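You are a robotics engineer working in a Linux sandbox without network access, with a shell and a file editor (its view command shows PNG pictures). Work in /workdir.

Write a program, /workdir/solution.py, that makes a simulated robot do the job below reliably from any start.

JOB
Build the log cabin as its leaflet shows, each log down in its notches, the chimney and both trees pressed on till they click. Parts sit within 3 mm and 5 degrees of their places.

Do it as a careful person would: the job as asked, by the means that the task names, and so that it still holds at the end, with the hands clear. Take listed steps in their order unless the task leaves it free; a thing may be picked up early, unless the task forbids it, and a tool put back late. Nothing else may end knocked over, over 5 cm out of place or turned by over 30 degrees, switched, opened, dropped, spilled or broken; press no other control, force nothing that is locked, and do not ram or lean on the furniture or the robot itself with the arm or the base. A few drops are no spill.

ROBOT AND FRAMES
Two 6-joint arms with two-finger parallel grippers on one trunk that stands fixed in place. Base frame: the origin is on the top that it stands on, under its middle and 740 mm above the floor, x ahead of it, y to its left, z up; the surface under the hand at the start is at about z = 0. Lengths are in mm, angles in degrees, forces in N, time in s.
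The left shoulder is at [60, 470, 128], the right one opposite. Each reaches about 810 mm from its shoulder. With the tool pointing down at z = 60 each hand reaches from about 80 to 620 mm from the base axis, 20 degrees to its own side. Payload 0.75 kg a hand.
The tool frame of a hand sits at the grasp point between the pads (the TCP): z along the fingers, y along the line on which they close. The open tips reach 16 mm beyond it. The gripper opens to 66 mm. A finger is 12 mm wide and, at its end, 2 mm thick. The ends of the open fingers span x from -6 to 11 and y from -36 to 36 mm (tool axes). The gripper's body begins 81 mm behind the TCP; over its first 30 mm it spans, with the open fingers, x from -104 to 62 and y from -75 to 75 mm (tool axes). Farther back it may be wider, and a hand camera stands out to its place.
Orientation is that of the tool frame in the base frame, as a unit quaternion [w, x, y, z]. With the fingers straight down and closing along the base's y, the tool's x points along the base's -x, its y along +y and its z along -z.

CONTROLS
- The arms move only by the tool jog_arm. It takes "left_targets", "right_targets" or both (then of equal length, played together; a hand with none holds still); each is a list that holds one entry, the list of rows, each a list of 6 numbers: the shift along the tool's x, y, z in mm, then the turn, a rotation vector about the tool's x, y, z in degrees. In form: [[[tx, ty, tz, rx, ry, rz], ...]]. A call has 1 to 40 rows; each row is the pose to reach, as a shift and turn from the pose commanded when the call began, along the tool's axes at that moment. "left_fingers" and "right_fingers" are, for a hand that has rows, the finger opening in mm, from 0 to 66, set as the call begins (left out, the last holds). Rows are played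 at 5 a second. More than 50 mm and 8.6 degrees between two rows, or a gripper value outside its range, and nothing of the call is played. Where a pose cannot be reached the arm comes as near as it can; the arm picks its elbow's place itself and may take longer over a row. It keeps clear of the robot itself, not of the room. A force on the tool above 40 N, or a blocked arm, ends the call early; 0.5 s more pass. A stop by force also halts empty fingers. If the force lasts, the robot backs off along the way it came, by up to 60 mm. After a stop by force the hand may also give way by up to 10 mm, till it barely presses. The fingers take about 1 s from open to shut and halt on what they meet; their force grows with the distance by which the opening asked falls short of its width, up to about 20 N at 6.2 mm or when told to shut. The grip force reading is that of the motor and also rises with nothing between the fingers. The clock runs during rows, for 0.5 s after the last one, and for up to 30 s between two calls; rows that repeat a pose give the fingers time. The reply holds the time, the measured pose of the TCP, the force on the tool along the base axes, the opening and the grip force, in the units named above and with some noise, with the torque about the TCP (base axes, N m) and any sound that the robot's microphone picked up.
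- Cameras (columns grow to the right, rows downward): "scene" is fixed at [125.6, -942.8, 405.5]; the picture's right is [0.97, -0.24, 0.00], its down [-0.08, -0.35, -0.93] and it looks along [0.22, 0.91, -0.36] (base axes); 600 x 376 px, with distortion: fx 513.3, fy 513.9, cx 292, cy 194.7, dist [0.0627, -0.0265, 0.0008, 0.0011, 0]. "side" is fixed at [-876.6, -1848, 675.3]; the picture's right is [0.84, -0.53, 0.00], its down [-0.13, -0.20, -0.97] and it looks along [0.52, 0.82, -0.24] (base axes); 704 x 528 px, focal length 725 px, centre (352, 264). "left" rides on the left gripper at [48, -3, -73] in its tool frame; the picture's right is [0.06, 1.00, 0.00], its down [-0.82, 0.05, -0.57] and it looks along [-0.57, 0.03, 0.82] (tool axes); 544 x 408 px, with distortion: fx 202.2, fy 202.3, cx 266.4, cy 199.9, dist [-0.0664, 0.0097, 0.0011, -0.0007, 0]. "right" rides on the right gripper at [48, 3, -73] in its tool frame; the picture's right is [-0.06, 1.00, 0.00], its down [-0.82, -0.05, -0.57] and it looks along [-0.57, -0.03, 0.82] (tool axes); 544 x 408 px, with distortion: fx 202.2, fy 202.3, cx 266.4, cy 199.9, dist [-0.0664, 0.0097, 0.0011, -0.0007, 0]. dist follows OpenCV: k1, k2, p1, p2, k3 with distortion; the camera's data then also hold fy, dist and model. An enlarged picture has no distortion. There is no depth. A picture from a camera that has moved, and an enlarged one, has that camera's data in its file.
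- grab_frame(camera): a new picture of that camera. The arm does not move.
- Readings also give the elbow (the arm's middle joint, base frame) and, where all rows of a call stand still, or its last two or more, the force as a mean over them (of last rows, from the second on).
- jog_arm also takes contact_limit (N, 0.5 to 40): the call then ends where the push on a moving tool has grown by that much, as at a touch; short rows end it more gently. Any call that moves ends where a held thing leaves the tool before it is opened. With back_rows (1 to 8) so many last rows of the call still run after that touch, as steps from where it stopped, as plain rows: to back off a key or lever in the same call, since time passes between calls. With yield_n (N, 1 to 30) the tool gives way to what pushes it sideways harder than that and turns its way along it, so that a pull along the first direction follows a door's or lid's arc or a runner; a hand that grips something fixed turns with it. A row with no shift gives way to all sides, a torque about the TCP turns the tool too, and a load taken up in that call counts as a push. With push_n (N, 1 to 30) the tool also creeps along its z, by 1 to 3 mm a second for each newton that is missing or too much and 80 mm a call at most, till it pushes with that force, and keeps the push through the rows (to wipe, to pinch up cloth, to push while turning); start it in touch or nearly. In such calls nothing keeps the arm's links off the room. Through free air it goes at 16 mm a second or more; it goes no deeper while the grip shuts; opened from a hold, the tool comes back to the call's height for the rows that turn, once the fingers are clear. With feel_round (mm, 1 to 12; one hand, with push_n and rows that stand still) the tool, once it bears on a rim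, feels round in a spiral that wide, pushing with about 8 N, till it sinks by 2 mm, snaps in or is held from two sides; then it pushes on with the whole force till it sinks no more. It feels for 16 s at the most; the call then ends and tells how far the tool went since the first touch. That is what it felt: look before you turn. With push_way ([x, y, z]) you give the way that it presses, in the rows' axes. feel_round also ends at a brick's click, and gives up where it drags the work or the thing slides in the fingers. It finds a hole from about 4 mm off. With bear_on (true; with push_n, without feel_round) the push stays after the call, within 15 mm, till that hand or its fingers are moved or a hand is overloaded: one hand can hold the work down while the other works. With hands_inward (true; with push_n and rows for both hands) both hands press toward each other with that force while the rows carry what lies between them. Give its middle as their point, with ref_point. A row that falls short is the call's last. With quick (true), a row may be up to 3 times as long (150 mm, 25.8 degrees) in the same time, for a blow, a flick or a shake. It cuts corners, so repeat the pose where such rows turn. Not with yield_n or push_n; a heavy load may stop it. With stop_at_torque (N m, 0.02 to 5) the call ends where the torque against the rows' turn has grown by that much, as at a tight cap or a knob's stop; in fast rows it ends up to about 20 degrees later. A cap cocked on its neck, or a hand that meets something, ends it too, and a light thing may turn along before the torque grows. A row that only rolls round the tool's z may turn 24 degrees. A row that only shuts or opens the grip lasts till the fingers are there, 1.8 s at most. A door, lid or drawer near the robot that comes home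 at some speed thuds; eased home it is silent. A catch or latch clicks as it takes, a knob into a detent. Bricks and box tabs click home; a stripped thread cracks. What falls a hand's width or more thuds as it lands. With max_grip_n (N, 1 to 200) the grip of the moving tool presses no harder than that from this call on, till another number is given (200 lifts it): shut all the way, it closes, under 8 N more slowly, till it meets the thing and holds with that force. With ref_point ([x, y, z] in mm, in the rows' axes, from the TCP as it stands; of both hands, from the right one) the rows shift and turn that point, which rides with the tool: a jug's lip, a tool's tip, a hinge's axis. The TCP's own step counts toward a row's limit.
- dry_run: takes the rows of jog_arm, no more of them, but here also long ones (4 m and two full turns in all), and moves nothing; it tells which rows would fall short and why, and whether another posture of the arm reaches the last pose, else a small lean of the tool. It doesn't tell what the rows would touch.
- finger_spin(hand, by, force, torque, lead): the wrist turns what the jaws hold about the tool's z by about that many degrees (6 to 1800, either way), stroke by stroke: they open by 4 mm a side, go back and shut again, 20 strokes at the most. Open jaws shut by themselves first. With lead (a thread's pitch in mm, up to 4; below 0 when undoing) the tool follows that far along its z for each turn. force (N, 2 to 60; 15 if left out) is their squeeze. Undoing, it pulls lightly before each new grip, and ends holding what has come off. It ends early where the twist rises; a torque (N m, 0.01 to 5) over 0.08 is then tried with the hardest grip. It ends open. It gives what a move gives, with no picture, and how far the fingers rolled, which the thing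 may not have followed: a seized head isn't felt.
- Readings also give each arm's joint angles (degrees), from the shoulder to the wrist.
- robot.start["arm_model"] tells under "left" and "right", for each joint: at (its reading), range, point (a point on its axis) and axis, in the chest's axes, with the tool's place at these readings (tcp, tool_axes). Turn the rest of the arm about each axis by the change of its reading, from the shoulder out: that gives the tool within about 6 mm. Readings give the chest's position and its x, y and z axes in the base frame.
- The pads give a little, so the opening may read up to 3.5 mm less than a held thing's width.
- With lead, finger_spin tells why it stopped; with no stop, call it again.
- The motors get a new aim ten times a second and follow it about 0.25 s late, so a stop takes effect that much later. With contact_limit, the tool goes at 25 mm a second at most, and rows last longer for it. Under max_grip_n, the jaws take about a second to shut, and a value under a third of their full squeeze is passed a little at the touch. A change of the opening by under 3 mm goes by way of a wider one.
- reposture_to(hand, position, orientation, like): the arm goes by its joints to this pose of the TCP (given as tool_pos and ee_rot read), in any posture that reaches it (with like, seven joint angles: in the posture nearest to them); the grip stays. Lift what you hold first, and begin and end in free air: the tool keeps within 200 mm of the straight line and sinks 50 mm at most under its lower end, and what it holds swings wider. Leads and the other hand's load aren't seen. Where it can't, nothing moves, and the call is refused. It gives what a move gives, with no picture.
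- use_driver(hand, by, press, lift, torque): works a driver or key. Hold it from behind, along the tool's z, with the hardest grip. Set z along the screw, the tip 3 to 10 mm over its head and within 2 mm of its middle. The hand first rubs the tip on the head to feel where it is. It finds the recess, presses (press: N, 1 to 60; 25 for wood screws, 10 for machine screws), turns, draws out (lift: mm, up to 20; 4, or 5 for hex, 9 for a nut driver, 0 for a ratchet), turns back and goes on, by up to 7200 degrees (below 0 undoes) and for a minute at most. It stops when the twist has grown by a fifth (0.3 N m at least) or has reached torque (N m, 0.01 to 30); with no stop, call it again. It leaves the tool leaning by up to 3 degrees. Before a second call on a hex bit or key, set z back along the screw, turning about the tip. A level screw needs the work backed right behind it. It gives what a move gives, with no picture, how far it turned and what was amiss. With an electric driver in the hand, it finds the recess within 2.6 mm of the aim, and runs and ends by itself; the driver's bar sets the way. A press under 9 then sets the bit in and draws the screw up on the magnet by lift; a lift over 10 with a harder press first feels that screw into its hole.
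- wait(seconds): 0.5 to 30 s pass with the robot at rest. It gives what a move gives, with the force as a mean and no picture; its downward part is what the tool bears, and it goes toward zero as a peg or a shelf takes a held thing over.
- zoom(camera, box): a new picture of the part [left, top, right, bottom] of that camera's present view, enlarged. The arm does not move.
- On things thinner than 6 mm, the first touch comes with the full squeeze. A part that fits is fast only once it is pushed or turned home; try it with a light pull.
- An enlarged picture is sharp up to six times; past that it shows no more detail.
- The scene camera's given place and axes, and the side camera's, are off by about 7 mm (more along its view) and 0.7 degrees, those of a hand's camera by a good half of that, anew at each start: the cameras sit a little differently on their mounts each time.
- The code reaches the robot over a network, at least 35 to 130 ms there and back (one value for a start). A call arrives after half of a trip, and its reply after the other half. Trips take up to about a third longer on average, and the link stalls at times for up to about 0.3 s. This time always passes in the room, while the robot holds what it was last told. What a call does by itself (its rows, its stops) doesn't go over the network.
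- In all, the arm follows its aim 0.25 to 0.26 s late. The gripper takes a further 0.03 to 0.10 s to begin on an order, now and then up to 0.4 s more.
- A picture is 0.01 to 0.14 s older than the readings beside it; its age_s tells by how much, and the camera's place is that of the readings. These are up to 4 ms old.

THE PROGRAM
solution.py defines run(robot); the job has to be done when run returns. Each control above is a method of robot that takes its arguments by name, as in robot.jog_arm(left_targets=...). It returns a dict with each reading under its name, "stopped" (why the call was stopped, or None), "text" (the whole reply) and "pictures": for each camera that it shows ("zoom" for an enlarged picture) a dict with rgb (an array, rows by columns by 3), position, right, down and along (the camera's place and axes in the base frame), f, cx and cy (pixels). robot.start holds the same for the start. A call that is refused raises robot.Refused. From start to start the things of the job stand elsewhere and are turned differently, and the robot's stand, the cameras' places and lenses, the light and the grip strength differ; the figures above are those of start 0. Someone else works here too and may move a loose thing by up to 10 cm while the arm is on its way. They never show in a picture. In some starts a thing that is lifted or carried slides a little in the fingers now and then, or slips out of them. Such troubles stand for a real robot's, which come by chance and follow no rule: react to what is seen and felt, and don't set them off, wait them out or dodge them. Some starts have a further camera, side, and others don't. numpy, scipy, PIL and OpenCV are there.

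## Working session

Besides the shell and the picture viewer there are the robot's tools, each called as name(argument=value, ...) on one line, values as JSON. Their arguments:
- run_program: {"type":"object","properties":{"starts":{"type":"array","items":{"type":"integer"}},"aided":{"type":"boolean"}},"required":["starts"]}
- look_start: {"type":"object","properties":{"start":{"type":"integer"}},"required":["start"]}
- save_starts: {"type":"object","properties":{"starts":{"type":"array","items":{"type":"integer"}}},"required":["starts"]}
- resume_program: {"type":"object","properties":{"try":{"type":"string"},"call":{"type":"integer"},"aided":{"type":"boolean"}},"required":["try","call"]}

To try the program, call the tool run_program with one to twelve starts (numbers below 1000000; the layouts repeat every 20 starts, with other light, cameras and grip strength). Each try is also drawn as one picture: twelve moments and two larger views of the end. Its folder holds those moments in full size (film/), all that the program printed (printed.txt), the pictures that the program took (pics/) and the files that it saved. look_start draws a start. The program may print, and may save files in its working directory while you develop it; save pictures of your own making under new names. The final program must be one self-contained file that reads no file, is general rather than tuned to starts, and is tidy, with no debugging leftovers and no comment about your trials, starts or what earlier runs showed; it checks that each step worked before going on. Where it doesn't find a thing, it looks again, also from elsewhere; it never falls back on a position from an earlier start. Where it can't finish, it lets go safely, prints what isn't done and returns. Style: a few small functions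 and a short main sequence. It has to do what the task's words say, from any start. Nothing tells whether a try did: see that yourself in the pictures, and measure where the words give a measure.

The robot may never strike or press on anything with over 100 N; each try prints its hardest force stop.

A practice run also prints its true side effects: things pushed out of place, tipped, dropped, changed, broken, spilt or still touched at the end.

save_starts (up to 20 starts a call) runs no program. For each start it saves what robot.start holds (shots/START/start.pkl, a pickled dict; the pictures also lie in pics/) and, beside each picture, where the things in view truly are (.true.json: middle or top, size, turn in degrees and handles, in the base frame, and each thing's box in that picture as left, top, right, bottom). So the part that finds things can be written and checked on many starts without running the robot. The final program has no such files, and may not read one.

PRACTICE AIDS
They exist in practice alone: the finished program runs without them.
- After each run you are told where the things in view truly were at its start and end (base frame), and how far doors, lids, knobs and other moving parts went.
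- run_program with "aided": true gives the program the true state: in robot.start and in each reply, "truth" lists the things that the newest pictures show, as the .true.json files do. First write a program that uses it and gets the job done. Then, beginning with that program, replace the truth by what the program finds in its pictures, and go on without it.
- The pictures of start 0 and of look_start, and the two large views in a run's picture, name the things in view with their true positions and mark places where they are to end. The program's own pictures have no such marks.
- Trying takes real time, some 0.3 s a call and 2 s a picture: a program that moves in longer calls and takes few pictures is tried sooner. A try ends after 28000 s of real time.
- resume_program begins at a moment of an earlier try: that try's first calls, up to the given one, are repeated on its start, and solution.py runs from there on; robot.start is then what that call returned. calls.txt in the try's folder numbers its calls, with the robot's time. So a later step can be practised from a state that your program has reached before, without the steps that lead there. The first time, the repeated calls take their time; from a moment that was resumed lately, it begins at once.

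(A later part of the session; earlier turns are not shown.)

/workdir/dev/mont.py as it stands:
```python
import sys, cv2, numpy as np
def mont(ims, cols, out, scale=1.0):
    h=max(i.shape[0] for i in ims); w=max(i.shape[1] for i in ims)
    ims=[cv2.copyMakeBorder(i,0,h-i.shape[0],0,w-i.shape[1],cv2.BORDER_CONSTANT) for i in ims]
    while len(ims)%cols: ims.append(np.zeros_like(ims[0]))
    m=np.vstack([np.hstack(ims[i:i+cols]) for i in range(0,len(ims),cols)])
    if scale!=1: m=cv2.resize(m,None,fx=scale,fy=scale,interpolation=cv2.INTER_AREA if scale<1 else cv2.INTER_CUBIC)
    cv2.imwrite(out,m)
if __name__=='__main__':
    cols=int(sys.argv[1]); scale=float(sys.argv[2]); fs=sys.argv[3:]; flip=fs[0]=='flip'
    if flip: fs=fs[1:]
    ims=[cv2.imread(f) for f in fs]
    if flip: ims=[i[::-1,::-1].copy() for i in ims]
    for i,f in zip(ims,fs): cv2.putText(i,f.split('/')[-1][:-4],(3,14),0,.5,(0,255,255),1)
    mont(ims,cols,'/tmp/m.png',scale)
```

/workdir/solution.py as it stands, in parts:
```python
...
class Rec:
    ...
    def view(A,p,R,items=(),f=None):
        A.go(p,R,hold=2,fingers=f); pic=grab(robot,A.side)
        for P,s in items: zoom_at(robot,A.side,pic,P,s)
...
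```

View /tmp/m.png

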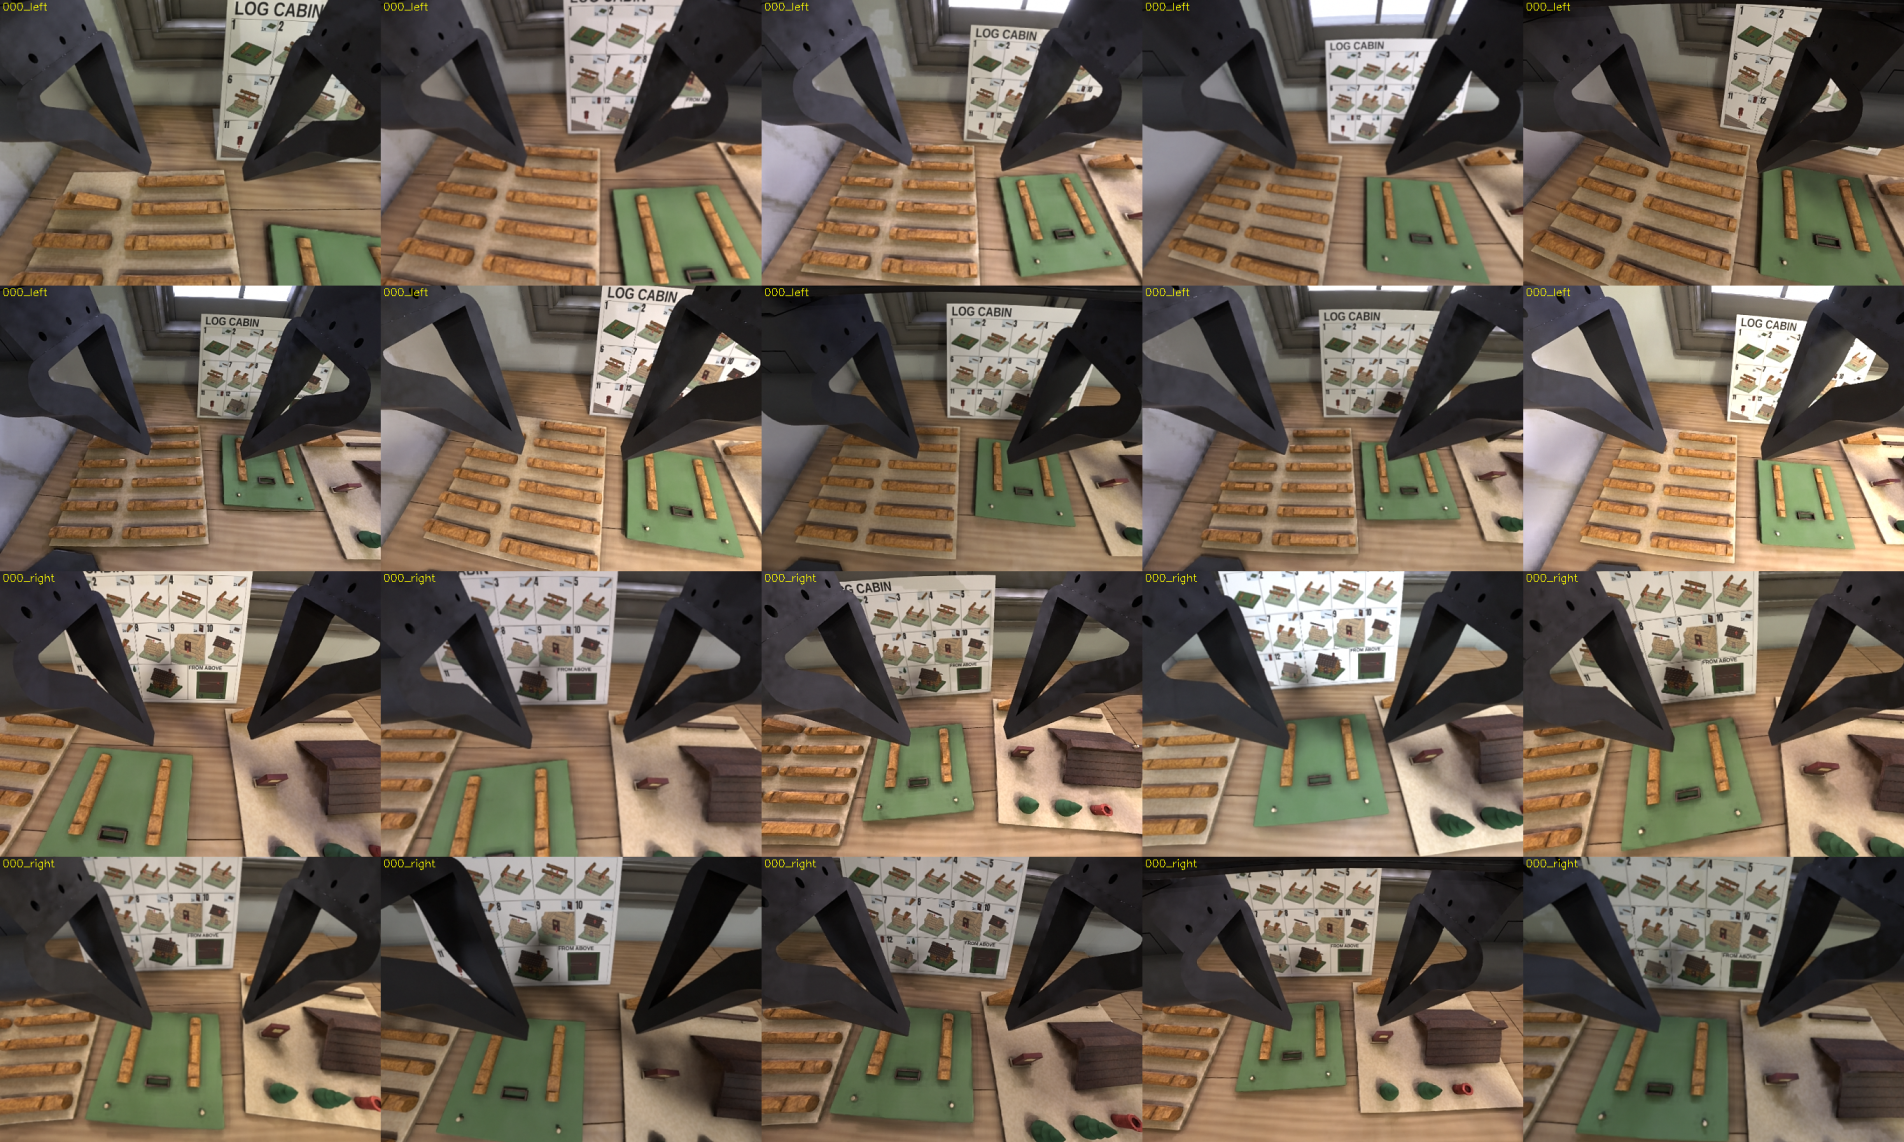

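```bash
mkdir -p /workdir/src && cd /workdir && cat > dev/data.py <<'E'
import pickle, cv2, json, numpy as np, glob
def load(run):
    out=[]; f=open(f'/workdir/runs/{run}/log.pkl','rb')
    while True:
        try: out.append(pickle.load(f))
        except Exception: break
    return out
def pics(run):
    "list of (call index, camera, picture, last readings, truth, is zoom)"
    out=[]; last=None
    for i,(name,kw,r) in enumerate(load(run)):
        if 'left_tool_pos' in r: last=r
        for k,v in r.get('pictures',{}).items():
            v=dict(v,rgb=cv2.imdecode(v['rgb'],1))
            out.append((i,kw.get('camera',k),v,last,r.get('truth'),k=='zoom'))
    return out
def shot(s):
    d=pickle.load(open(f'/workdir/shots/{s}/start.pkl','rb'))
    return d, json.load(open(f'/workdir/shots/{s}/pics/000_scene.true.json'))['things']
E
python3 - <<'E'
import sys; sys.path.insert(0,'dev')
from data import *
from scipy.spatial.transform import Rotation as Rot
P=pics('004_start0')
def feat(c):
    c=np.log(np.array(c,float)+4); return np.round([c[0]-c[1],c[2]-c[1],c.mean()],2)
def at(f,pts):
    im=cv2.imread('runs/004_start0/pics/'+f+'.png')[::-1,::-1,::-1]
    for n,(x,y) in pts.items():
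        c=im[y-1:y+2,x-1:x+2].reshape(-1,3).mean(0); print(f,n,c.round(),feat(c))
at('006_right',dict(green=(60,250),log=(88,275),table=(160,330),board=(280,290),roof=(430,280),tree=(237,355),chim=(418,368),door=(254,246),finger=(130,200),gable=(270,150)))
at('035_left',dict(green=(290,280),log=(245,200),table=(200,350),board=(80,260),log2=(50,287),finger=(130,180),tree=(530,300)))
at('037_zoom',dict(frame=(330,200),green=(300,330)))
at('041_zoom',dict(peg=(328,170),green=(400,200),side=(300,350)))
at('007_zoom',dict(door=(200,200),top=(200,90),window=(210,155),holder=(220,240),board=(200,330)))
for run in ('004_start0','005_start20'):
  for i,cam,p,r,t,z in pics(run)[:14]:
    if cam in('left','right') and not z:
        q=r[cam+'_ee_rot']; R=Rot.from_quat(q[1:]+q[:1]).as_matrix()
        print(cam,(R.T@(p['position']-r[cam+'_tool_pos'])).round(1),[(R.T@p[k]).round(3) for k in('right','down','along')])
E
```

```text
006_right green [ 89. 106.  72.] [-0.16 -0.37  4.52]
006_right log [169. 113.  59.] [ 0.39 -0.62  4.68]
006_right table [109.  81.  56.] [ 0.29 -0.35  4.42]
006_right board [206. 176. 139.] [ 0.16 -0.23  5.17]
006_right roof [58. 44. 39.] [ 0.26 -0.11  3.92]
006_right tree [41. 62. 38.] [-0.4  -0.46  3.91]
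006_right chim [99. 37. 28.] [ 0.93 -0.25  3.94]
006_right door [70. 38. 27.] [ 0.56 -0.31  3.82]
006_right finger [38. 34. 28.] [ 0.11 -0.16  3.61]
006_right gable [100.  62.  25.] [ 0.46 -0.81  4.07]
035_left green [125. 145. 101.] [-0.15 -0.35  4.84]
035_left log [103.  65.  33.] [ 0.44 -0.62  4.17]
035_left table [197. 153. 113.] [ 0.25 -0.29  5.04]
035_left board [190. 156. 120.] [ 0.19 -0.26  5.05]
035_left log2 [205. 134.  63.] [ 0.41 -0.72  4.82]
035_left finger [49. 38. 31.] [ 0.22 -0.19  3.76]
035_left tree [48. 65. 39.] [-0.27 -0.48  3.98]
037_zoom frame [48. 32. 24.] [ 0.36 -0.27  3.61]
037_zoom green [ 91. 108.  72.] [-0.16 -0.39  4.54]
041_zoom peg [102.  81.  56.] [ 0.22 -0.35  4.4 ]
041_zoom green [70. 81. 55.] [-0.14 -0.36  4.28]
041_zoom side [46. 50. 27.] [-0.06 -0.55  3.78]
007_zoom door [73. 37. 28.] [ 0.64 -0.23  3.84]
007_zoom top [88. 43. 40.] [ 0.66 -0.06  4.06]
007_zoom window [160. 136.  82.] [ 0.16 -0.49  4.83]
007_zoom holder [156. 132. 100.] [ 0.16 -0.27  4.88]
007_zoom board [163. 137. 107.] [ 0.16 -0.24  4.93]
right [ 48.1   2.5 -72.3] [array([-0.06 ,  0.998,  0.001]), array([-0.817, -0.048, -0.575]), array([-0.574, -0.035,  0.818])]
left [ 47.   -2.5 -72.5] [array([ 0.06 ,  0.998, -0.001]), array([-0.817,  0.048, -0.575]), array([-0.574,  0.035,  0.818])]
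right [ 48.1   2.2 -72.3] [array([-0.059,  0.998, -0.   ]), array([-0.817, -0.048, -0.575]), array([-0.574, -0.034,  0.818])]
right [ 48.2   2.6 -72.5] [array([-0.059,  0.998,  0.001]), array([-0.816, -0.048, -0.575]), array([-0.575, -0.034,  0.818])]
right [ 48.3   2.9 -72.4] [array([-0.059,  0.998, -0.   ]), array([-0.817, -0.048, -0.574]), array([-0.574, -0.034,  0.819])]
right [ 48.3   2.9 -72.4] [array([-0.062,  0.998, -0.003]), array([-0.816, -0.052, -0.575]), array([-0.574, -0.033,  0.818])]
left [ 46.9  -2.6 -72.1] [array([ 0.058,  0.998, -0.002]), array([-0.817,  0.046, -0.575]), array([-0.574,  0.035,  0.818])]
right [ 48.3   3.2 -72.7] [array([-0.062,  0.998, -0.001]), array([-0.816, -0.052, -0.576]), array([-0.575, -0.035,  0.817])]
right [ 48.1   3.4 -72.8] [array([-0.063,  0.998,  0.002]), array([-0.816, -0.05 , -0.576]), array([-0.575, -0.037,  0.817])]
left [ 47.   -2.7 -71.7] [array([ 0.057,  0.998, -0.002]), array([-0.818,  0.046, -0.574]), array([-0.573,  0.035,  0.819])]
left [ 47.   -2.6 -72. ] [array([ 0.057,  0.998, -0.003]), array([-0.817,  0.045, -0.575]), array([-0.574,  0.035,  0.818])]
left [ 47.1  -2.8 -71.9] [array([ 0.057,  0.998, -0.001]), array([-0.817,  0.046, -0.575]), array([-0.574,  0.034,  0.818])]
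left [ 47.2  -2.7 -71.9] [array([ 0.058,  0.998, -0.002]), array([-0.816,  0.046, -0.576]), array([-0.575,  0.035,  0.818])]
```

```bash
cd /workdir && cat > src/10_geometry.py <<'E'
import cv2
import numpy as np
from scipy.spatial import ConvexHull
from scipy.spatial.transform import Rotation

# ---------------------------------------------------------------- poses (4 x 4, mm and degrees)


def shift(x=0.0, y=0.0, z=0.0):
    T = np.eye(4)
    T[:3, 3] = x, y, z
    return T


def turn(x=0.0, y=0.0, z=0.0):
    T = np.eye(4)
    T[:3, :3] = cv2.Rodrigues(np.radians([x, y, z]))[0]
    return T


def motion(v):
    return shift(*v[:3]) @ turn(*v[3:])


def motion_of(T):
    return np.r_[T[:3, 3], Rotation.from_matrix(T[:3, :3]).as_rotvec(degrees=True)]


def between(A, B):
    """Shift and turn that lead from pose A to pose B, in A's axes."""
    return motion_of(inv(A) @ B)


def apply(T, points):
    return np.asarray(points, float) @ T[:3, :3].T + T[:3, 3]


def unit(v):
    return v / np.maximum(norm(v, axis=-1, keepdims=True), 1e-9)


def yaw_of(T):
    return np.degrees(np.arctan2(T[1, 0], T[0, 0]))


inv, norm = np.linalg.inv, np.linalg.norm

# ---------------------------------------------------------------- shapes

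TABLE, BOARD, GRASS, LOG, BARK, FIR, BRICK, DOOR, PEG, FINGER = range(10)


class Shape:
    """A union of coloured convex pieces, with sample points along their edges."""

    def __init__(self, pieces, step=3.0):
        self.pieces, samples = [], []
        for colour, corners in pieces:
            corners = np.asarray(corners, float)
            hull = ConvexHull(corners)
            middle = (corners.min(0) + corners.max(0)) / 2
            planes = np.unique(hull.equations.round(4), axis=0)
            self.pieces.append((colour, planes, middle, norm(corners - middle, axis=1).max()))
            for i, j, k in [(i, j, k) for i, row in enumerate(hull.neighbors) for k, j in enumerate(row) if j > i]:
                n1, n2 = hull.equations[i, :3], hull.equations[j, :3]
                a, b = corners[np.delete(hull.simplices[i], k)]
                count = max(1, round(norm(b - a) / step)) if n1 @ n2 < 0.9999 else 0
                samples += [np.r_[a + (b - a) * (s + 0.5) / count, (b - a) / count, n1, n2, colour]
                            for s in range(count)]
        samples = np.array(samples)
        samples = samples[self.distance(samples[:, :3] + 0.2 * unit(samples[:, 6:9] + samples[:, 9:12])) > 0]
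        self.points, self.steps, self.face1, self.face2 = np.split(samples[:, :12], 4, axis=1)
        self.colours = samples[:, 12].astype(int)
        self.corners = np.vstack([corners for _, corners in pieces])
        self.radius = norm(self.corners, axis=1).max()

    def distance(self, points):
        """About how far the points lie outside the shape; negative inside."""
        return np.min([(points @ p[:, :3].T + p[:, 3]).max(1) for _, p, _, _ in self.pieces], axis=0)


def box(xs, ys, zs):
    return np.array([(x, y, z) for x in xs for y in ys for z in zs], float)


def beam(xs, half_section):
    """A prism along x whose section is the given (y, z) points and their mirror images."""
    return np.array([(x, s * y, z) for x in xs for y, z in half_section for s in (-1, 1)], float)


def lathe(outline, at=(0, 0, 0), sides=20):
    """A round piece about z from its (radius, z) points."""
    angles = np.arange(sides) * 2 * np.pi / sides
    return np.array([(r * np.cos(a), r * np.sin(a), z) for r, z in outline for a in angles]) + at
E
cat > dev/pshapes.py <<'E'
PAR=dict(w0=11,w1=9.2,h1=7,w2=4.7,end=13,notch=24,cy=25,sx=60,fy=-37,fl=21,fw=8,fh=10,ft=3,px=80,py=-72,pr=3,ph=10,bx=110,by=100,bz=18,LL=85,SL=62.5,
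 gh=43,gs=8,gb=28,ge=6, 
 rx=90,ry=70,rb=10,rt=64,rbl=48,re=4,rp=55,rbx=90,rs=52,ri=68,
 t0=8,t1=10,t2=14,t3=18,t4=8,t5=32,t6=11,t7=6,t8=44,t9=8,t10=58,
 c0=9,c1=26,c2=11,c3=30,
 dl=17,dw=4,dh=26,pl=79,prr=7,
 b1x=170,b1y=170,b2x=190,b2y=180,
 fx0=-4,fx1=6,fz=16,ft0=2.5,fa=0.3,fb=0.35,fc=0.25,fg=0.0)
def shapes(p):
    class P: pass
    p=type('P',(),p); S={}
    half=[(p.w0,0),(p.w1,p.h1),(p.w2,12)]; full=half+[(y,-z) for y,z in half]
    wn=p.w0+(p.w1-p.w0)*6/p.h1
    def log(L,sec,core):
        return [(LOG,beam((-L,L),core)),(LOG,beam((-L+p.end+p.notch,L-p.end-p.notch),sec)),(LOG,beam((-L,-L+p.end),sec)),(LOG,beam((L-p.end,L),sec))]
    core=[(wn,-6),(p.w0,0),(wn,6)]
    S['long log']=lambda:Shape(log(p.LL,full,core)); S['short log']=lambda:Shape(log(p.SL,full,core))
    S['gable']=lambda:Shape(log(p.SL,[(y,-z) for y,z in half],core[:2])+[(LOG,box((-p.gs,p.gs),(-p.w0,p.w0),(0,p.gb)))]+[(LOG,[(s*x,y,z) for x,z in [(p.gs,0),(p.gs,p.gh),(p.SL,p.ge),(p.SL,0)] for y in(-p.w0,p.w0)]) for s in(-1,1)])
    z=p.bz
    def base():
        b=[(GRASS,np.vstack([box((-p.bx,p.bx),(-p.by+2,p.by-2),(2,z-2)),box((-p.bx+2,p.bx-2),(-p.by,p.by),(2,z-2)),box((-p.bx+2,p.bx-2),(-p.by+2,p.by-2),(0,z)),box((-p.bx+.6,p.bx-.6),(-p.by+.6,p.by-.6),(.6,z-.6))]))]
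        for s in(-1,1):
            b+=[(c,apply(shift(s*p.sx,p.cy,z)@turn(z=90),v)) for c,v in log(p.SL,half,core[1:])]
            b+=[(PEG,lathe([(p.pr,0),(p.pr,p.ph-1.5),(p.pr-1.2,p.ph)],(s*p.px,p.py,z),12))]
            b+=[(BARK,box((-p.fl,p.fl),(p.fy+s*p.fw,p.fy+s*(p.fw-p.ft)),(z,z+p.fh))),(BARK,box((s*p.fl,s*(p.fl-p.ft)),(p.fy-p.fw,p.fy+p.fw),(z,z+p.fh)))]
        return Shape(b)
    S['cabin base']=base
    S['cabin roof']=lambda:Shape([(BARK,box((-p.rbx,p.rbx),(-p.rb,p.rb),(p.rbl,p.rt))),(PEG,lathe([(p.pr,0),(p.pr,p.ph-1.5),(p.pr-1.2,p.ph)],(p.rp,0,p.rt),12))]+[(BARK,[(x,s*y,z) for x in(-p.rx,p.rx) for y,z in[(0,p.rs),(0,p.rs-5),(p.ry,p.re),(p.ri,0)]]) for s in(-1,1)])
    S['tree']=lambda:Shape([(BARK,lathe([(p.t0,0),(p.t0,p.t1)])),(FIR,lathe([(p.t2,p.t1),(p.t2,p.t3),(p.t4,p.t5)])),(FIR,lathe([(p.t6,p.t5),(p.t7,p.t8)])),(FIR,lathe([(p.t9,p.t8),(1,p.t10)]))],2)
    S['chimney']=lambda:Shape([(BRICK,lathe([(p.c0,0),(p.c0,p.c1)])),(BRICK,lathe([(p.c2,p.c1),(p.c2,p.c3)]))],2)
    S['cabin door panel']=lambda:Shape([(DOOR,box((-p.dl,p.dl),(-p.dw,p.dw),(-26,p.dh)))],2)
    S['ridge pole']=lambda:Shape([(BARK,apply(turn(y=90),lathe([(p.prr,-p.pl),(p.prr,p.pl)])))])
    S['board1']=lambda:Shape([(BOARD,box((-p.b1x,p.b1x),(-p.b1y,p.b1y),(0,9)))],6)
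    S['board2']=lambda:Shape([(BOARD,box((-p.b2x,p.b2x),(-p.b2y,p.b2y),(0,9)))],6)
    def finger(s):
        H=38
        tip=np.vstack([box((p.fx0,p.fx1),(p.fg,p.ft0),(p.fz,)),box((p.fx0-H*p.fa,p.fx1+H*p.fb),(p.fg,p.ft0+H*p.fc),(p.fz-H,))])
        return Shape([(FINGER,tip*[1,s,1])],1.5)
    S['finger+']=lambda:finger(1); S['finger-']=lambda:finger(-1)
    return S
E
cat > src/20_vision.py <<'E'


# ---------------------------------------------------------------- fitting shapes to pictures

# log(R/G), log(B/G) and log brightness of each colour, and how much these vary within a picture
TINTS = np.array([(0.27, -0.32, 4.7), (0.17, -0.25, 5.0), (-0.16, -0.37, 4.55), (0.42, -0.68, 4.5),
                  (0.30, -0.15, 3.8), (-0.38, -0.46, 3.9), (0.90, -0.22, 4.1), (0.62, -0.18, 3.9),
                  (0.20, -0.30, 4.9), (0.05, -0.03, 3.3)], np.float32)
TINT_SPREAD = np.array([0.06, 0.08, 0.35], np.float32)


def tint(rgb):
    c = np.log(rgb.astype(np.float32) + 4)
    return np.stack([c[..., 0] - c[..., 1], c[..., 2] - c[..., 1], c.mean(-1)], -1) / TINT_SPREAD


class Body:
    """A frame, perhaps with a shape, that rides on its parent."""

    def __init__(self, name, shape=None, local=np.eye(4), parent=None):
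        self.name, self.shape, self.local, self.parent = name, shape, local, parent
        self.sharp = True

    @property
    def pose(self):
        return self.parent.pose @ self.local if self.parent else self.local

    def put(self, pose, parent=None):
        self.parent, self.local = parent, inv(parent.pose) @ pose if parent else pose

    def rides_on(self, other):
        return self is other or (self.parent is not None and self.parent.rides_on(other))


class View:
    """A picture and the camera that took it."""

    def __init__(self, picture, camera):
        self.rgb, self.camera, self.f = picture["rgb"].astype(np.float32), camera, picture["f"]
        self.K = np.array([[self.f, 0, picture["cx"]], [0, picture.get("fy", self.f), picture["cy"]], [0, 0, 1]])
        self.K[:2, 2] -= PIXEL_OFFSET
        self.dist = np.array(picture.get("dist", np.zeros(5)), float)
        self.size = np.array(self.rgb.shape[1::-1])

    def project(self, points):
        c = apply(inv(self.camera.pose), points)
        x, y = (c[:, :2] / np.maximum(c[:, 2:], 1e-3)).clip(-3, 3).T
        k1, k2, p1, p2, k3 = self.dist
        r2 = x * x + y * y
        bend = 1 + r2 * (k1 + r2 * (k2 + r2 * k3))
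        bent = np.c_[x * bend + 2 * p1 * x * y + p2 * (r2 + 2 * x * x),
                     y * bend + 2 * p2 * x * y + p1 * (r2 + 2 * y * y)]
        return bent * np.diag(self.K)[:2] + self.K[:2, 2]

    def rays(self, pixels):
        flat = cv2.undistortPoints(np.asarray(pixels, float)[:, None], self.K, self.dist)[:, 0]
        return unit(np.c_[flat, np.ones(len(flat))] @ self.camera.pose[:3, :3].T)

    def contains(self, pixels, margin=4):
        return ((pixels > margin) & (pixels < self.size - 1 - margin)).all(-1)

    def along(self, pixels, normals, offsets):
        """Colours at the offsets along a line through each pixel."""
        at = pixels[:, None] + normals[:, None] * np.atleast_2d(offsets)[..., None]
        return cv2.remap(self.rgb, at.astype(np.float32), None, cv2.INTER_LINEAR, borderMode=cv2.BORDER_REPLICATE)


PIXEL_OFFSET = 0.5


def cast(origin, rays, bodies):
    """Distance, index of the body and colour that each ray meets first."""
    depth, owner = np.full(len(rays), np.inf), np.full(len(rays), -1)
    colours = np.full(len(rays), TABLE)
    for index, body in enumerate(bodies):
        T = body.pose
        start = (origin - T[:3, 3]) @ T[:3, :3]
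        near = np.flatnonzero(passes(rays, T[:3, 3] - origin, body.shape.radius))
        local = rays[near] @ T[:3, :3]
        for colour, planes, middle, radius in body.shape.pieces if len(near) else ():
            close = passes(local, middle - start, radius)
            if close.any():
                slope = planes[:, :3] @ local[close].T + 1e-12
                cut = -(planes[:, :3] @ start + planes[:, 3])[:, None] / slope
                enter, leave = np.where(slope < 0, cut, 0).max(0), np.where(slope > 0, cut, np.inf).min(0)
                hit = (enter < leave) & (enter < depth[near[close]])
                which = near[close][hit]
                depth[which], owner[which], colours[which] = enter[hit], index, colour
    return depth, owner, colours


def passes(rays, middle, radius):
    gap = middle @ middle - radius * radius
    return rays @ middle > (np.sqrt(gap) if gap > 0 else -np.inf)


class Outline:
    """The points of the bodies' outlines that should show in a view, and where the picture has such edges."""

    def __init__(self, view, bodies, reach):
        self.view, eye = view, view.camera.pose[:3, 3]
        rows = np.vstack([self.rim(body, index, eye) for index, body in enumerate(bodies) if body.sharp])
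        rows = rows[view.contains(view.project(rows[:, :3]))]
        points, outward, owner, colour = rows[:, :3], rows[:, 3:6], rows[:, 6], rows[:, 7].astype(int)
        pixels = view.project(points)
        tangents = view.project(points + 0.1 * rows[:, 8:11]) - pixels
        normals = unit(tangents) @ [[0, 1], [-1, 0]]
        scale = ((view.project(points + 0.1 * outward) - pixels) * normals).sum(1) * 10
        normals, scale = normals * np.sign(scale)[:, None], np.maximum(abs(scale), 1e-3)
        probes = points + outward / scale[:, None] * np.array([-3, -0.5, 0.5, 3.5])[:, None, None]
        depth, met, seen = [a.reshape(4, -1) for a in cast(eye, unit(probes.reshape(-1, 3) - eye), bodies)]
        change = (TINTS[seen[2]] - TINTS[colour]) / TINT_SPREAD
        blunt = np.array([not body.sharp for body in bodies] + [False])
        keep = ((met[1] == owner) & (seen[0] == colour) & (seen[1] == colour) & (seen[2] == seen[3])
                & ~blunt[met].any(0) & (depth[2] > norm(points - eye, axis=1) - 3) & (norm(change, axis=1) > 1.8))
        self.points, self.pixels, self.normals = points[keep], pixels[keep], normals[keep]
        self.gradient, self.change = (outward * scale[:, None])[keep], change[keep]
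        self.owner, self.colour = owner[keep].astype(int), colour[keep]
        self.length = np.minimum(norm(tangents[keep], axis=1) * 10, 6)
        self.offsets, self.scores = self.search(reach) if keep.any() else (np.zeros((0, 3)),) * 2

    @staticmethod
    def rim(body, index, eye):
        shape, T = body.shape, body.pose
        sight = shape.points - (eye - T[:3, 3]) @ T[:3, :3]
        on = (sight * shape.face1).sum(1) * (sight * shape.face2).sum(1) < 0
        outward = unit(np.cross(sight[on], shape.steps[on]))
        outward *= np.sign((outward * (shape.face1 + shape.face2)[on]).sum(1))[:, None]
        return np.c_[apply(T, shape.points[on]), outward @ T[:3, :3].T, np.full(on.sum(), index),
                     shape.colours[on], shape.steps[on] @ T[:3, :3].T]

    def search(self, reach):
        """Offsets (pixels) and scores (0 to 1) of the three best matching colour steps across each point."""
        line = tint(self.view.along(self.pixels, self.normals, np.arange(-reach - 3, reach + 4)))
        step = 0.5 * (line[:, 4:] + line[:, 3:-1] - line[:, 1:-3] - line[:, :-4])
        size = norm(self.change, axis=1)[:, None]
        ahead = (step * self.change[:, None]).sum(2) / size
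        likeness = ahead.clip(0) / np.maximum(norm(step, axis=2), 1e-6)
        score = (np.minimum(ahead / np.minimum(0.6 * size, 3.5), 1).clip(0) ** 2 * likeness ** 2)[:, 1:-1]
        score *= (ahead[:, 1:-1] >= ahead[:, :-2]) & (ahead[:, 1:-1] > ahead[:, 2:])
        best = np.argsort(-score, axis=1)[:, :3]
        offsets = np.column_stack([self.sharpen(k - reach) for k in best.T]) if reach <= 4 else best - reach
        return offsets, np.take_along_axis(score, best, 1)

    def sharpen(self, offset):
        """Where the colour is an even mix of those on both sides of the step."""
        line = self.view.along(self.pixels, self.normals, offset[:, None] + np.arange(-2.5, 2.6, 0.25))
        mix = ((line[:, :3].mean(1) ** GAMMA + line[:, -3:].mean(1) ** GAMMA) / 2) ** (1 / GAMMA)
        inside = ((tint(line) - tint(mix)[:, None]) * self.change[:, None]).sum(2) < 0
        return offset + 0.25 * inside.sum(1) - 2.625


GAMMA = 1.0


class Fit:
    """Moves the free frames till the bodies' outlines lie on the pictures' edges.

    free maps each frame to how far (mm and degrees, in its own axes) it may be from where it is now.
    """

    def __init__(self, views, bodies, free, reaches=(12, 6, 3)):
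        self.bodies, self.frames = bodies, list(free)
        self.slack = np.concatenate([np.asarray(s, float) for s in free.values()])
        self.before = [frame.local for frame in self.frames]
        for reach in reaches:
            self.outlines = [Outline(view, bodies, reach) for view in views]
            self.solve(reach)

    def gather(self, name):
        return np.concatenate([getattr(outline, name) for outline in self.outlines])

    def jacobian(self, outline):
        columns = []
        for frame in self.frames:
            T = frame.pose
            carried = np.array([body.rides_on(frame) for body in self.bodies], float)[outline.owner]
            lever = np.radians(np.cross(outline.points - T[:3, 3], outline.gradient))
            columns.append(np.c_[outline.gradient @ T[:3, :3], lever @ T[:3, :3]]
                           * (carried - outline.view.camera.rides_on(frame))[:, None])
        return np.hstack(columns)

    def solve(self, reach):
        J = np.vstack([self.jacobian(outline) for outline in self.outlines]) * self.slack
        offsets, scores, length = self.gather("offsets"), self.gather("scores"), self.gather("length")
        gone = np.concatenate([between(a, frame.local) for a, frame in zip(self.before, self.frames)])
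        gone = np.where(self.slack > 0, gone / np.maximum(self.slack, 1e-9), 0)
        step = np.zeros(len(self.slack))
        for width in np.geomspace(0.6 * reach, max(0.8, 0.12 * reach), 10):
            miss = offsets - (J @ step)[:, None]
            chance = scores * np.exp(-0.5 * (miss / width) ** 2)
            chance /= chance.sum(1, keepdims=True) + 0.3
            weight = length / 12 / max(width, 1)
            normal = J.T @ (J * (chance.sum(1) * weight)[:, None]) + np.eye(len(step))
            step = np.linalg.solve(normal, J.T @ ((chance * offsets).sum(1) * weight) - gone)
        self.miss = offsets - (J @ step)[:, None]
        self.agrees = ((abs(self.miss) < 1.6) & (scores > 0.25)).any(1)
        self.doubts = (np.sqrt(np.diag(inv(normal))) * self.slack).reshape(-1, 6)
        for frame, move in zip(self.frames, (step * self.slack).reshape(-1, 6)):
            frame.local = frame.local @ motion(move)

    def support(self, *bodies):
        """The share of these bodies' outlines that lies on edges, and the outlines' length in pixels."""
        length = self.gather("length") * np.isin(self.gather("owner"), [self.bodies.index(b) for b in bodies])
        return (length * self.agrees).sum() / max(length.sum(), 1e-9), length.sum()

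    def doubt(self, frame):
        return self.doubts[self.frames.index(frame)]
E
cat > dev/vis.py <<'E'
import sys; sys.path.insert(0,'/workdir/dev')
from data import *
from mont import mont
np.set_printoptions(precision=2,suppress=True,linewidth=200)
def overlay(view,bodies,k=2,reach=3,flip=True,allrim=False,Outline=None):
    Outline=Outline or globals()['Outline']
    im=cv2.resize(view.rgb.astype(np.uint8)[:,:,::-1],None,fx=k,fy=k,interpolation=cv2.INTER_CUBIC)
    def dot(p,c): cv2.circle(im,tuple(((p+.5)*k*16-8).astype(int)),14,c,-1,cv2.LINE_AA,4)
    if allrim:
        eye=view.camera.pose[:3,3]
        px=view.project(np.vstack([Outline.rim(b,0,eye) for b in bodies])[:,:3])
        for p in px[view.contains(px,0)]: dot(p,(255,200,0))
    o=Outline(view,bodies,reach)
    ok=((abs(o.offsets)<1.6)&(o.scores>.25)).any(1)
    for p,g in zip(o.pixels,ok): dot(p,(0,255,0) if g else (0,0,255))
    return im[::-1,::-1].copy() if flip else im
E
cat > dev/geo.py <<'E'
exec(open('/workdir/dev/vis.py').read())
for f in ('src/10_geometry.py','src/20_vision.py','dev/pshapes.py'): exec(open('/workdir/'+f).read())
import os
if os.path.exists('/workdir/dev/par.json'): PAR.update(json.load(open('/workdir/dev/par.json')))
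def campose(p):
    T=np.eye(4); T[:3,:3]=Rotation.from_matrix(np.array([p['right'],p['down'],p['along']]).T).as_matrix(); T[:3,3]=p['position']; return T
def toolpose(r,s):
    q=r[s+'_ee_rot']; T=shift(*r[s+'_tool_pos']); T[:3,:3]=Rotation.from_quat(list(q[1:])+[q[0]]).as_matrix(); return T
def nominal(side):
    s=1 if side=='left' else -1
    return campose(dict(right=[s*.06,.998,0],down=[-.817,s*.048,-.575],along=[-.574,s*.035,.818],position=[48,-3*s,-72.7]))
SH={k:v() for k,v in shapes(PAR).items()}
def blunt(s):
    return Shape([(FINGER,np.vstack([box((-19,23),(-1,15),(-21,)),box((-26,32),(-1,24),(-34,-50)),box((-24,24),(-1,26),(-80,))])*[1,s,1])],8)
BL={1:blunt(1),-1:blunt(-1)}
def truth_bodies(t):
    out=[]
    for x in t:
        c=list(x['centre']); n=x['name']
        c[2]={'cabin base':0,'gable':21,'cabin roof':9}.get(n,c[2])
        out.append(Body(n,SH[n],shift(*c)@turn(z=x['yaw'])))
    return out
def rig(side,pic,width,mount=None):
    hand=Body('hand',None,campose(pic)@inv(nominal(side))); cam=Body('cam',None,nominal(side) if mount is None else mount,hand)
    fs=[Body('finger'+c,SH['finger'+c],shift(y=s*width/2),hand) for s,c in((1,'+'),(-1,'-'))]
    for s in(1,-1):
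        b=Body('blunt',BL[s],shift(y=s*width/2),hand); b.sharp=False; fs.append(b)
    return hand,cam,fs
E
cat > /tmp/a.py <<'E'
exec(open('/workdir/dev/geo.py').read())
import time
P=pics('004_start0'); ims=[]
for k in [i for i,p in enumerate(P) if p[1] in('left','right') and not p[5]][2:]:
    i,side,pic,r,t,z=P[k]
    B=truth_bodies(t); hand,cam,fs=rig(side,pic,66); v=View(pic,cam); T0=hand.pose
    t0=time.time(); f=Fit([v],B+fs,{hand:[8,8,8,4,4,4]},(24,12,6,3))
    print(k,side,between(T0,hand.pose),f.support(*B),round(time.time()-t0,2))
    ims.append(overlay(v,B+fs,1.5,allrim=False))
mont([ims[i] for i in (0,3,4,7)],2,'/tmp/m.png')
E
python3 /tmp/a.py
```

```text
8 right [ 7.24 -2.53 -1.53  0.51  0.77  4.88] (np.float64(0.6730268243136517), np.float64(1095.6151467136967)) 0.07
11 right [ 8.8  -3.62 -3.14 -0.34  0.38  4.78] (np.float64(0.6711833157192767), np.float64(1245.7295406324968)) 0.06
13 right [ 6.17 -5.97 -6.78  0.83  1.75  4.45] (np.float64(0.7107260099399013), np.float64(554.7947409772028)) 0.07
18 right [11.52 -0.1  -3.18 -0.31  0.38  4.48] (np.float64(0.77351880678508), np.float64(1228.8571987544615)) 0.07
20 left [ 7.83  4.88 -6.51 -1.4   1.52 -0.96] (np.float64(0.9644036738110743), np.float64(3200.0836138870777)) 0.13
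23 left [ 5.13  7.3  -6.73 -1.93  0.6  -1.12] (np.float64(0.8578477243279514), np.float64(1025.0883737076235)) 0.11
26 left [ 4.5   5.93 -5.99 -2.23  0.66 -1.43] (np.float64(0.8619567293570953), np.float64(841.1512200372264)) 0.1
28 left [ 6.34  6.54 -5.55 -1.74  0.81 -0.83] (np.float64(0.8952476926320636), np.float64(1608.717172086629)) 0.09
31 left [ 5.87  9.1   0.66 -1.79 -0.65 -0.69] (np.float64(0.8760066253086347), np.float64(604.0750486516516)) 0.09
33 left [13.06  0.88 -5.48  1.93  1.21 -1.13] (np.float64(0.793881133457052), np.float64(3173.6658293854052)) 0.1
```

View /tmp/m.png

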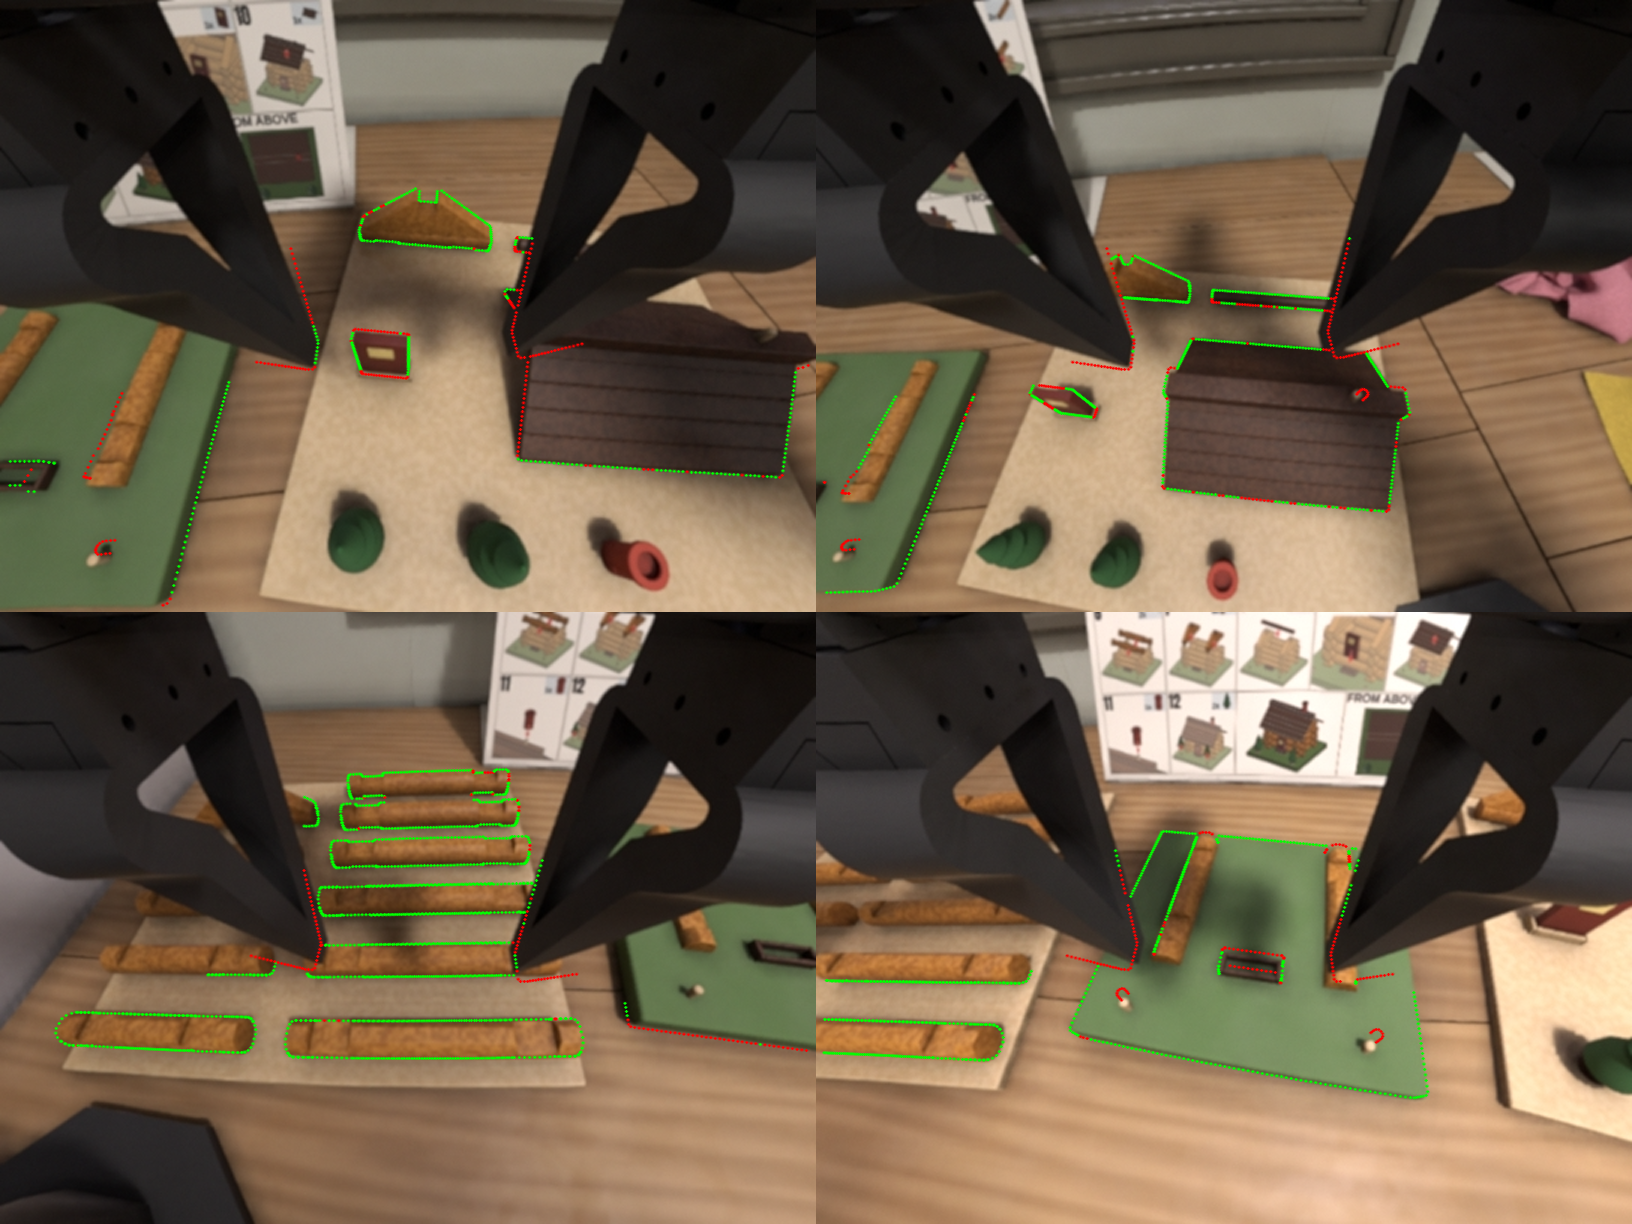

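```bash
cd /workdir && python3 - <<'E'
s=open('src/10_geometry.py').read()
s=s.replace("samples[self.distance(samples[:, :3] + 0.2 * unit(samples[:, 6:9] + samples[:, 9:12])) > 0]","samples[self.distance(samples[:, :3]) > -0.1]")
open('src/10_geometry.py','w').write(s)
E
cat > /tmp/a.py <<'E'
exec(open('/workdir/dev/geo.py').read())
P=pics('004_start0')
def bp(k,ref,pts,ox=0,oy=0):
    i,side,pic,r,t,z=P[k]
    B=truth_bodies(t); hand,cam,fs=rig(side,pic,66); v=View(pic,cam)
    f=Fit([v],B+fs,{hand:[8,8,8,4,4,4]},(24,12,6,3))
    T=inv([b for b in B if b.name==ref][0].pose)
    for n,x,y,z in pts:
        d=v.rays([[543-(x-ox)/1.5,407-(y-oy)/1.5]])[0]; o=cam.pose[:3,3]
        print(n,apply(T,o+d*(z-o[2])/d[2]))
bp(28,'cabin base',[('peg',1124,1002,27),('peg',1370,1046,27),('frame',1219,972,28),('frame',1284,960,28),('sill',1152,960,18),('sill',1356,990,18)],816,612)
bp(8,'cabin roof',[('corner',261,594,9),('corner',374,205,9),('tree',345,551,66),('tree',514,563,66),('chim',649,567,39)])
bp(18,'cabin roof',[('corner',958,583,9),('peg',1357,396,82),('chim',1222,580,39),('tree',978,553,66),('tree',1092,577,66),('edge',1418,590,9)],816,0)
bp(20,'long log',[('corner',63,1068,9),('corner',585,1084,9),('corner',509,772,9)],0,612)
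d=pickle.load(open('shots/0/start.pkl','rb'))
ims=[cv2.resize(pics('005_start0')[k][2]['rgb'][150:330,130:410,::-1],None,fx=3,fy=3,interpolation=cv2.INTER_CUBIC) for k in (10,12)]
ims=[(255*(i/255)**.55).astype(np.uint8) for i in ims]
mont(ims,2,'/tmp/m.png')
E
python3 /tmp/a.py
```

```text
peg [-75.19 -78.16  27.  ]
peg [ 75.01 -79.82  27.  ]
frame [-19.56 -48.05  28.  ]
frame [ 21.54 -32.52  28.  ]
sill [-70.74 -42.17  18.  ]
sill [ 71.14 -42.11  18.  ]
corner [-232.81 -153.93   -0.  ]
corner [-226.35  176.71    0.  ]
tree [-181.76 -121.84   57.  ]
tree [-110.83 -119.57   57.  ]
chim [ -34.8  -120.43   30.  ]
corner [-230.78 -154.54    0.  ]
peg [50.23 -3.31 73.  ]
chim [ -33.6  -120.36   30.  ]
tree [-184.77 -123.96   57.  ]
tree [-108.96 -124.42   57.  ]
edge [ 106.51 -119.21    0.  ]
corner [-250.48  -22.78  -12.  ]
corner [ 91.26 -25.45 -12.  ]
corner [ 99.94 305.13 -12.  ]
```

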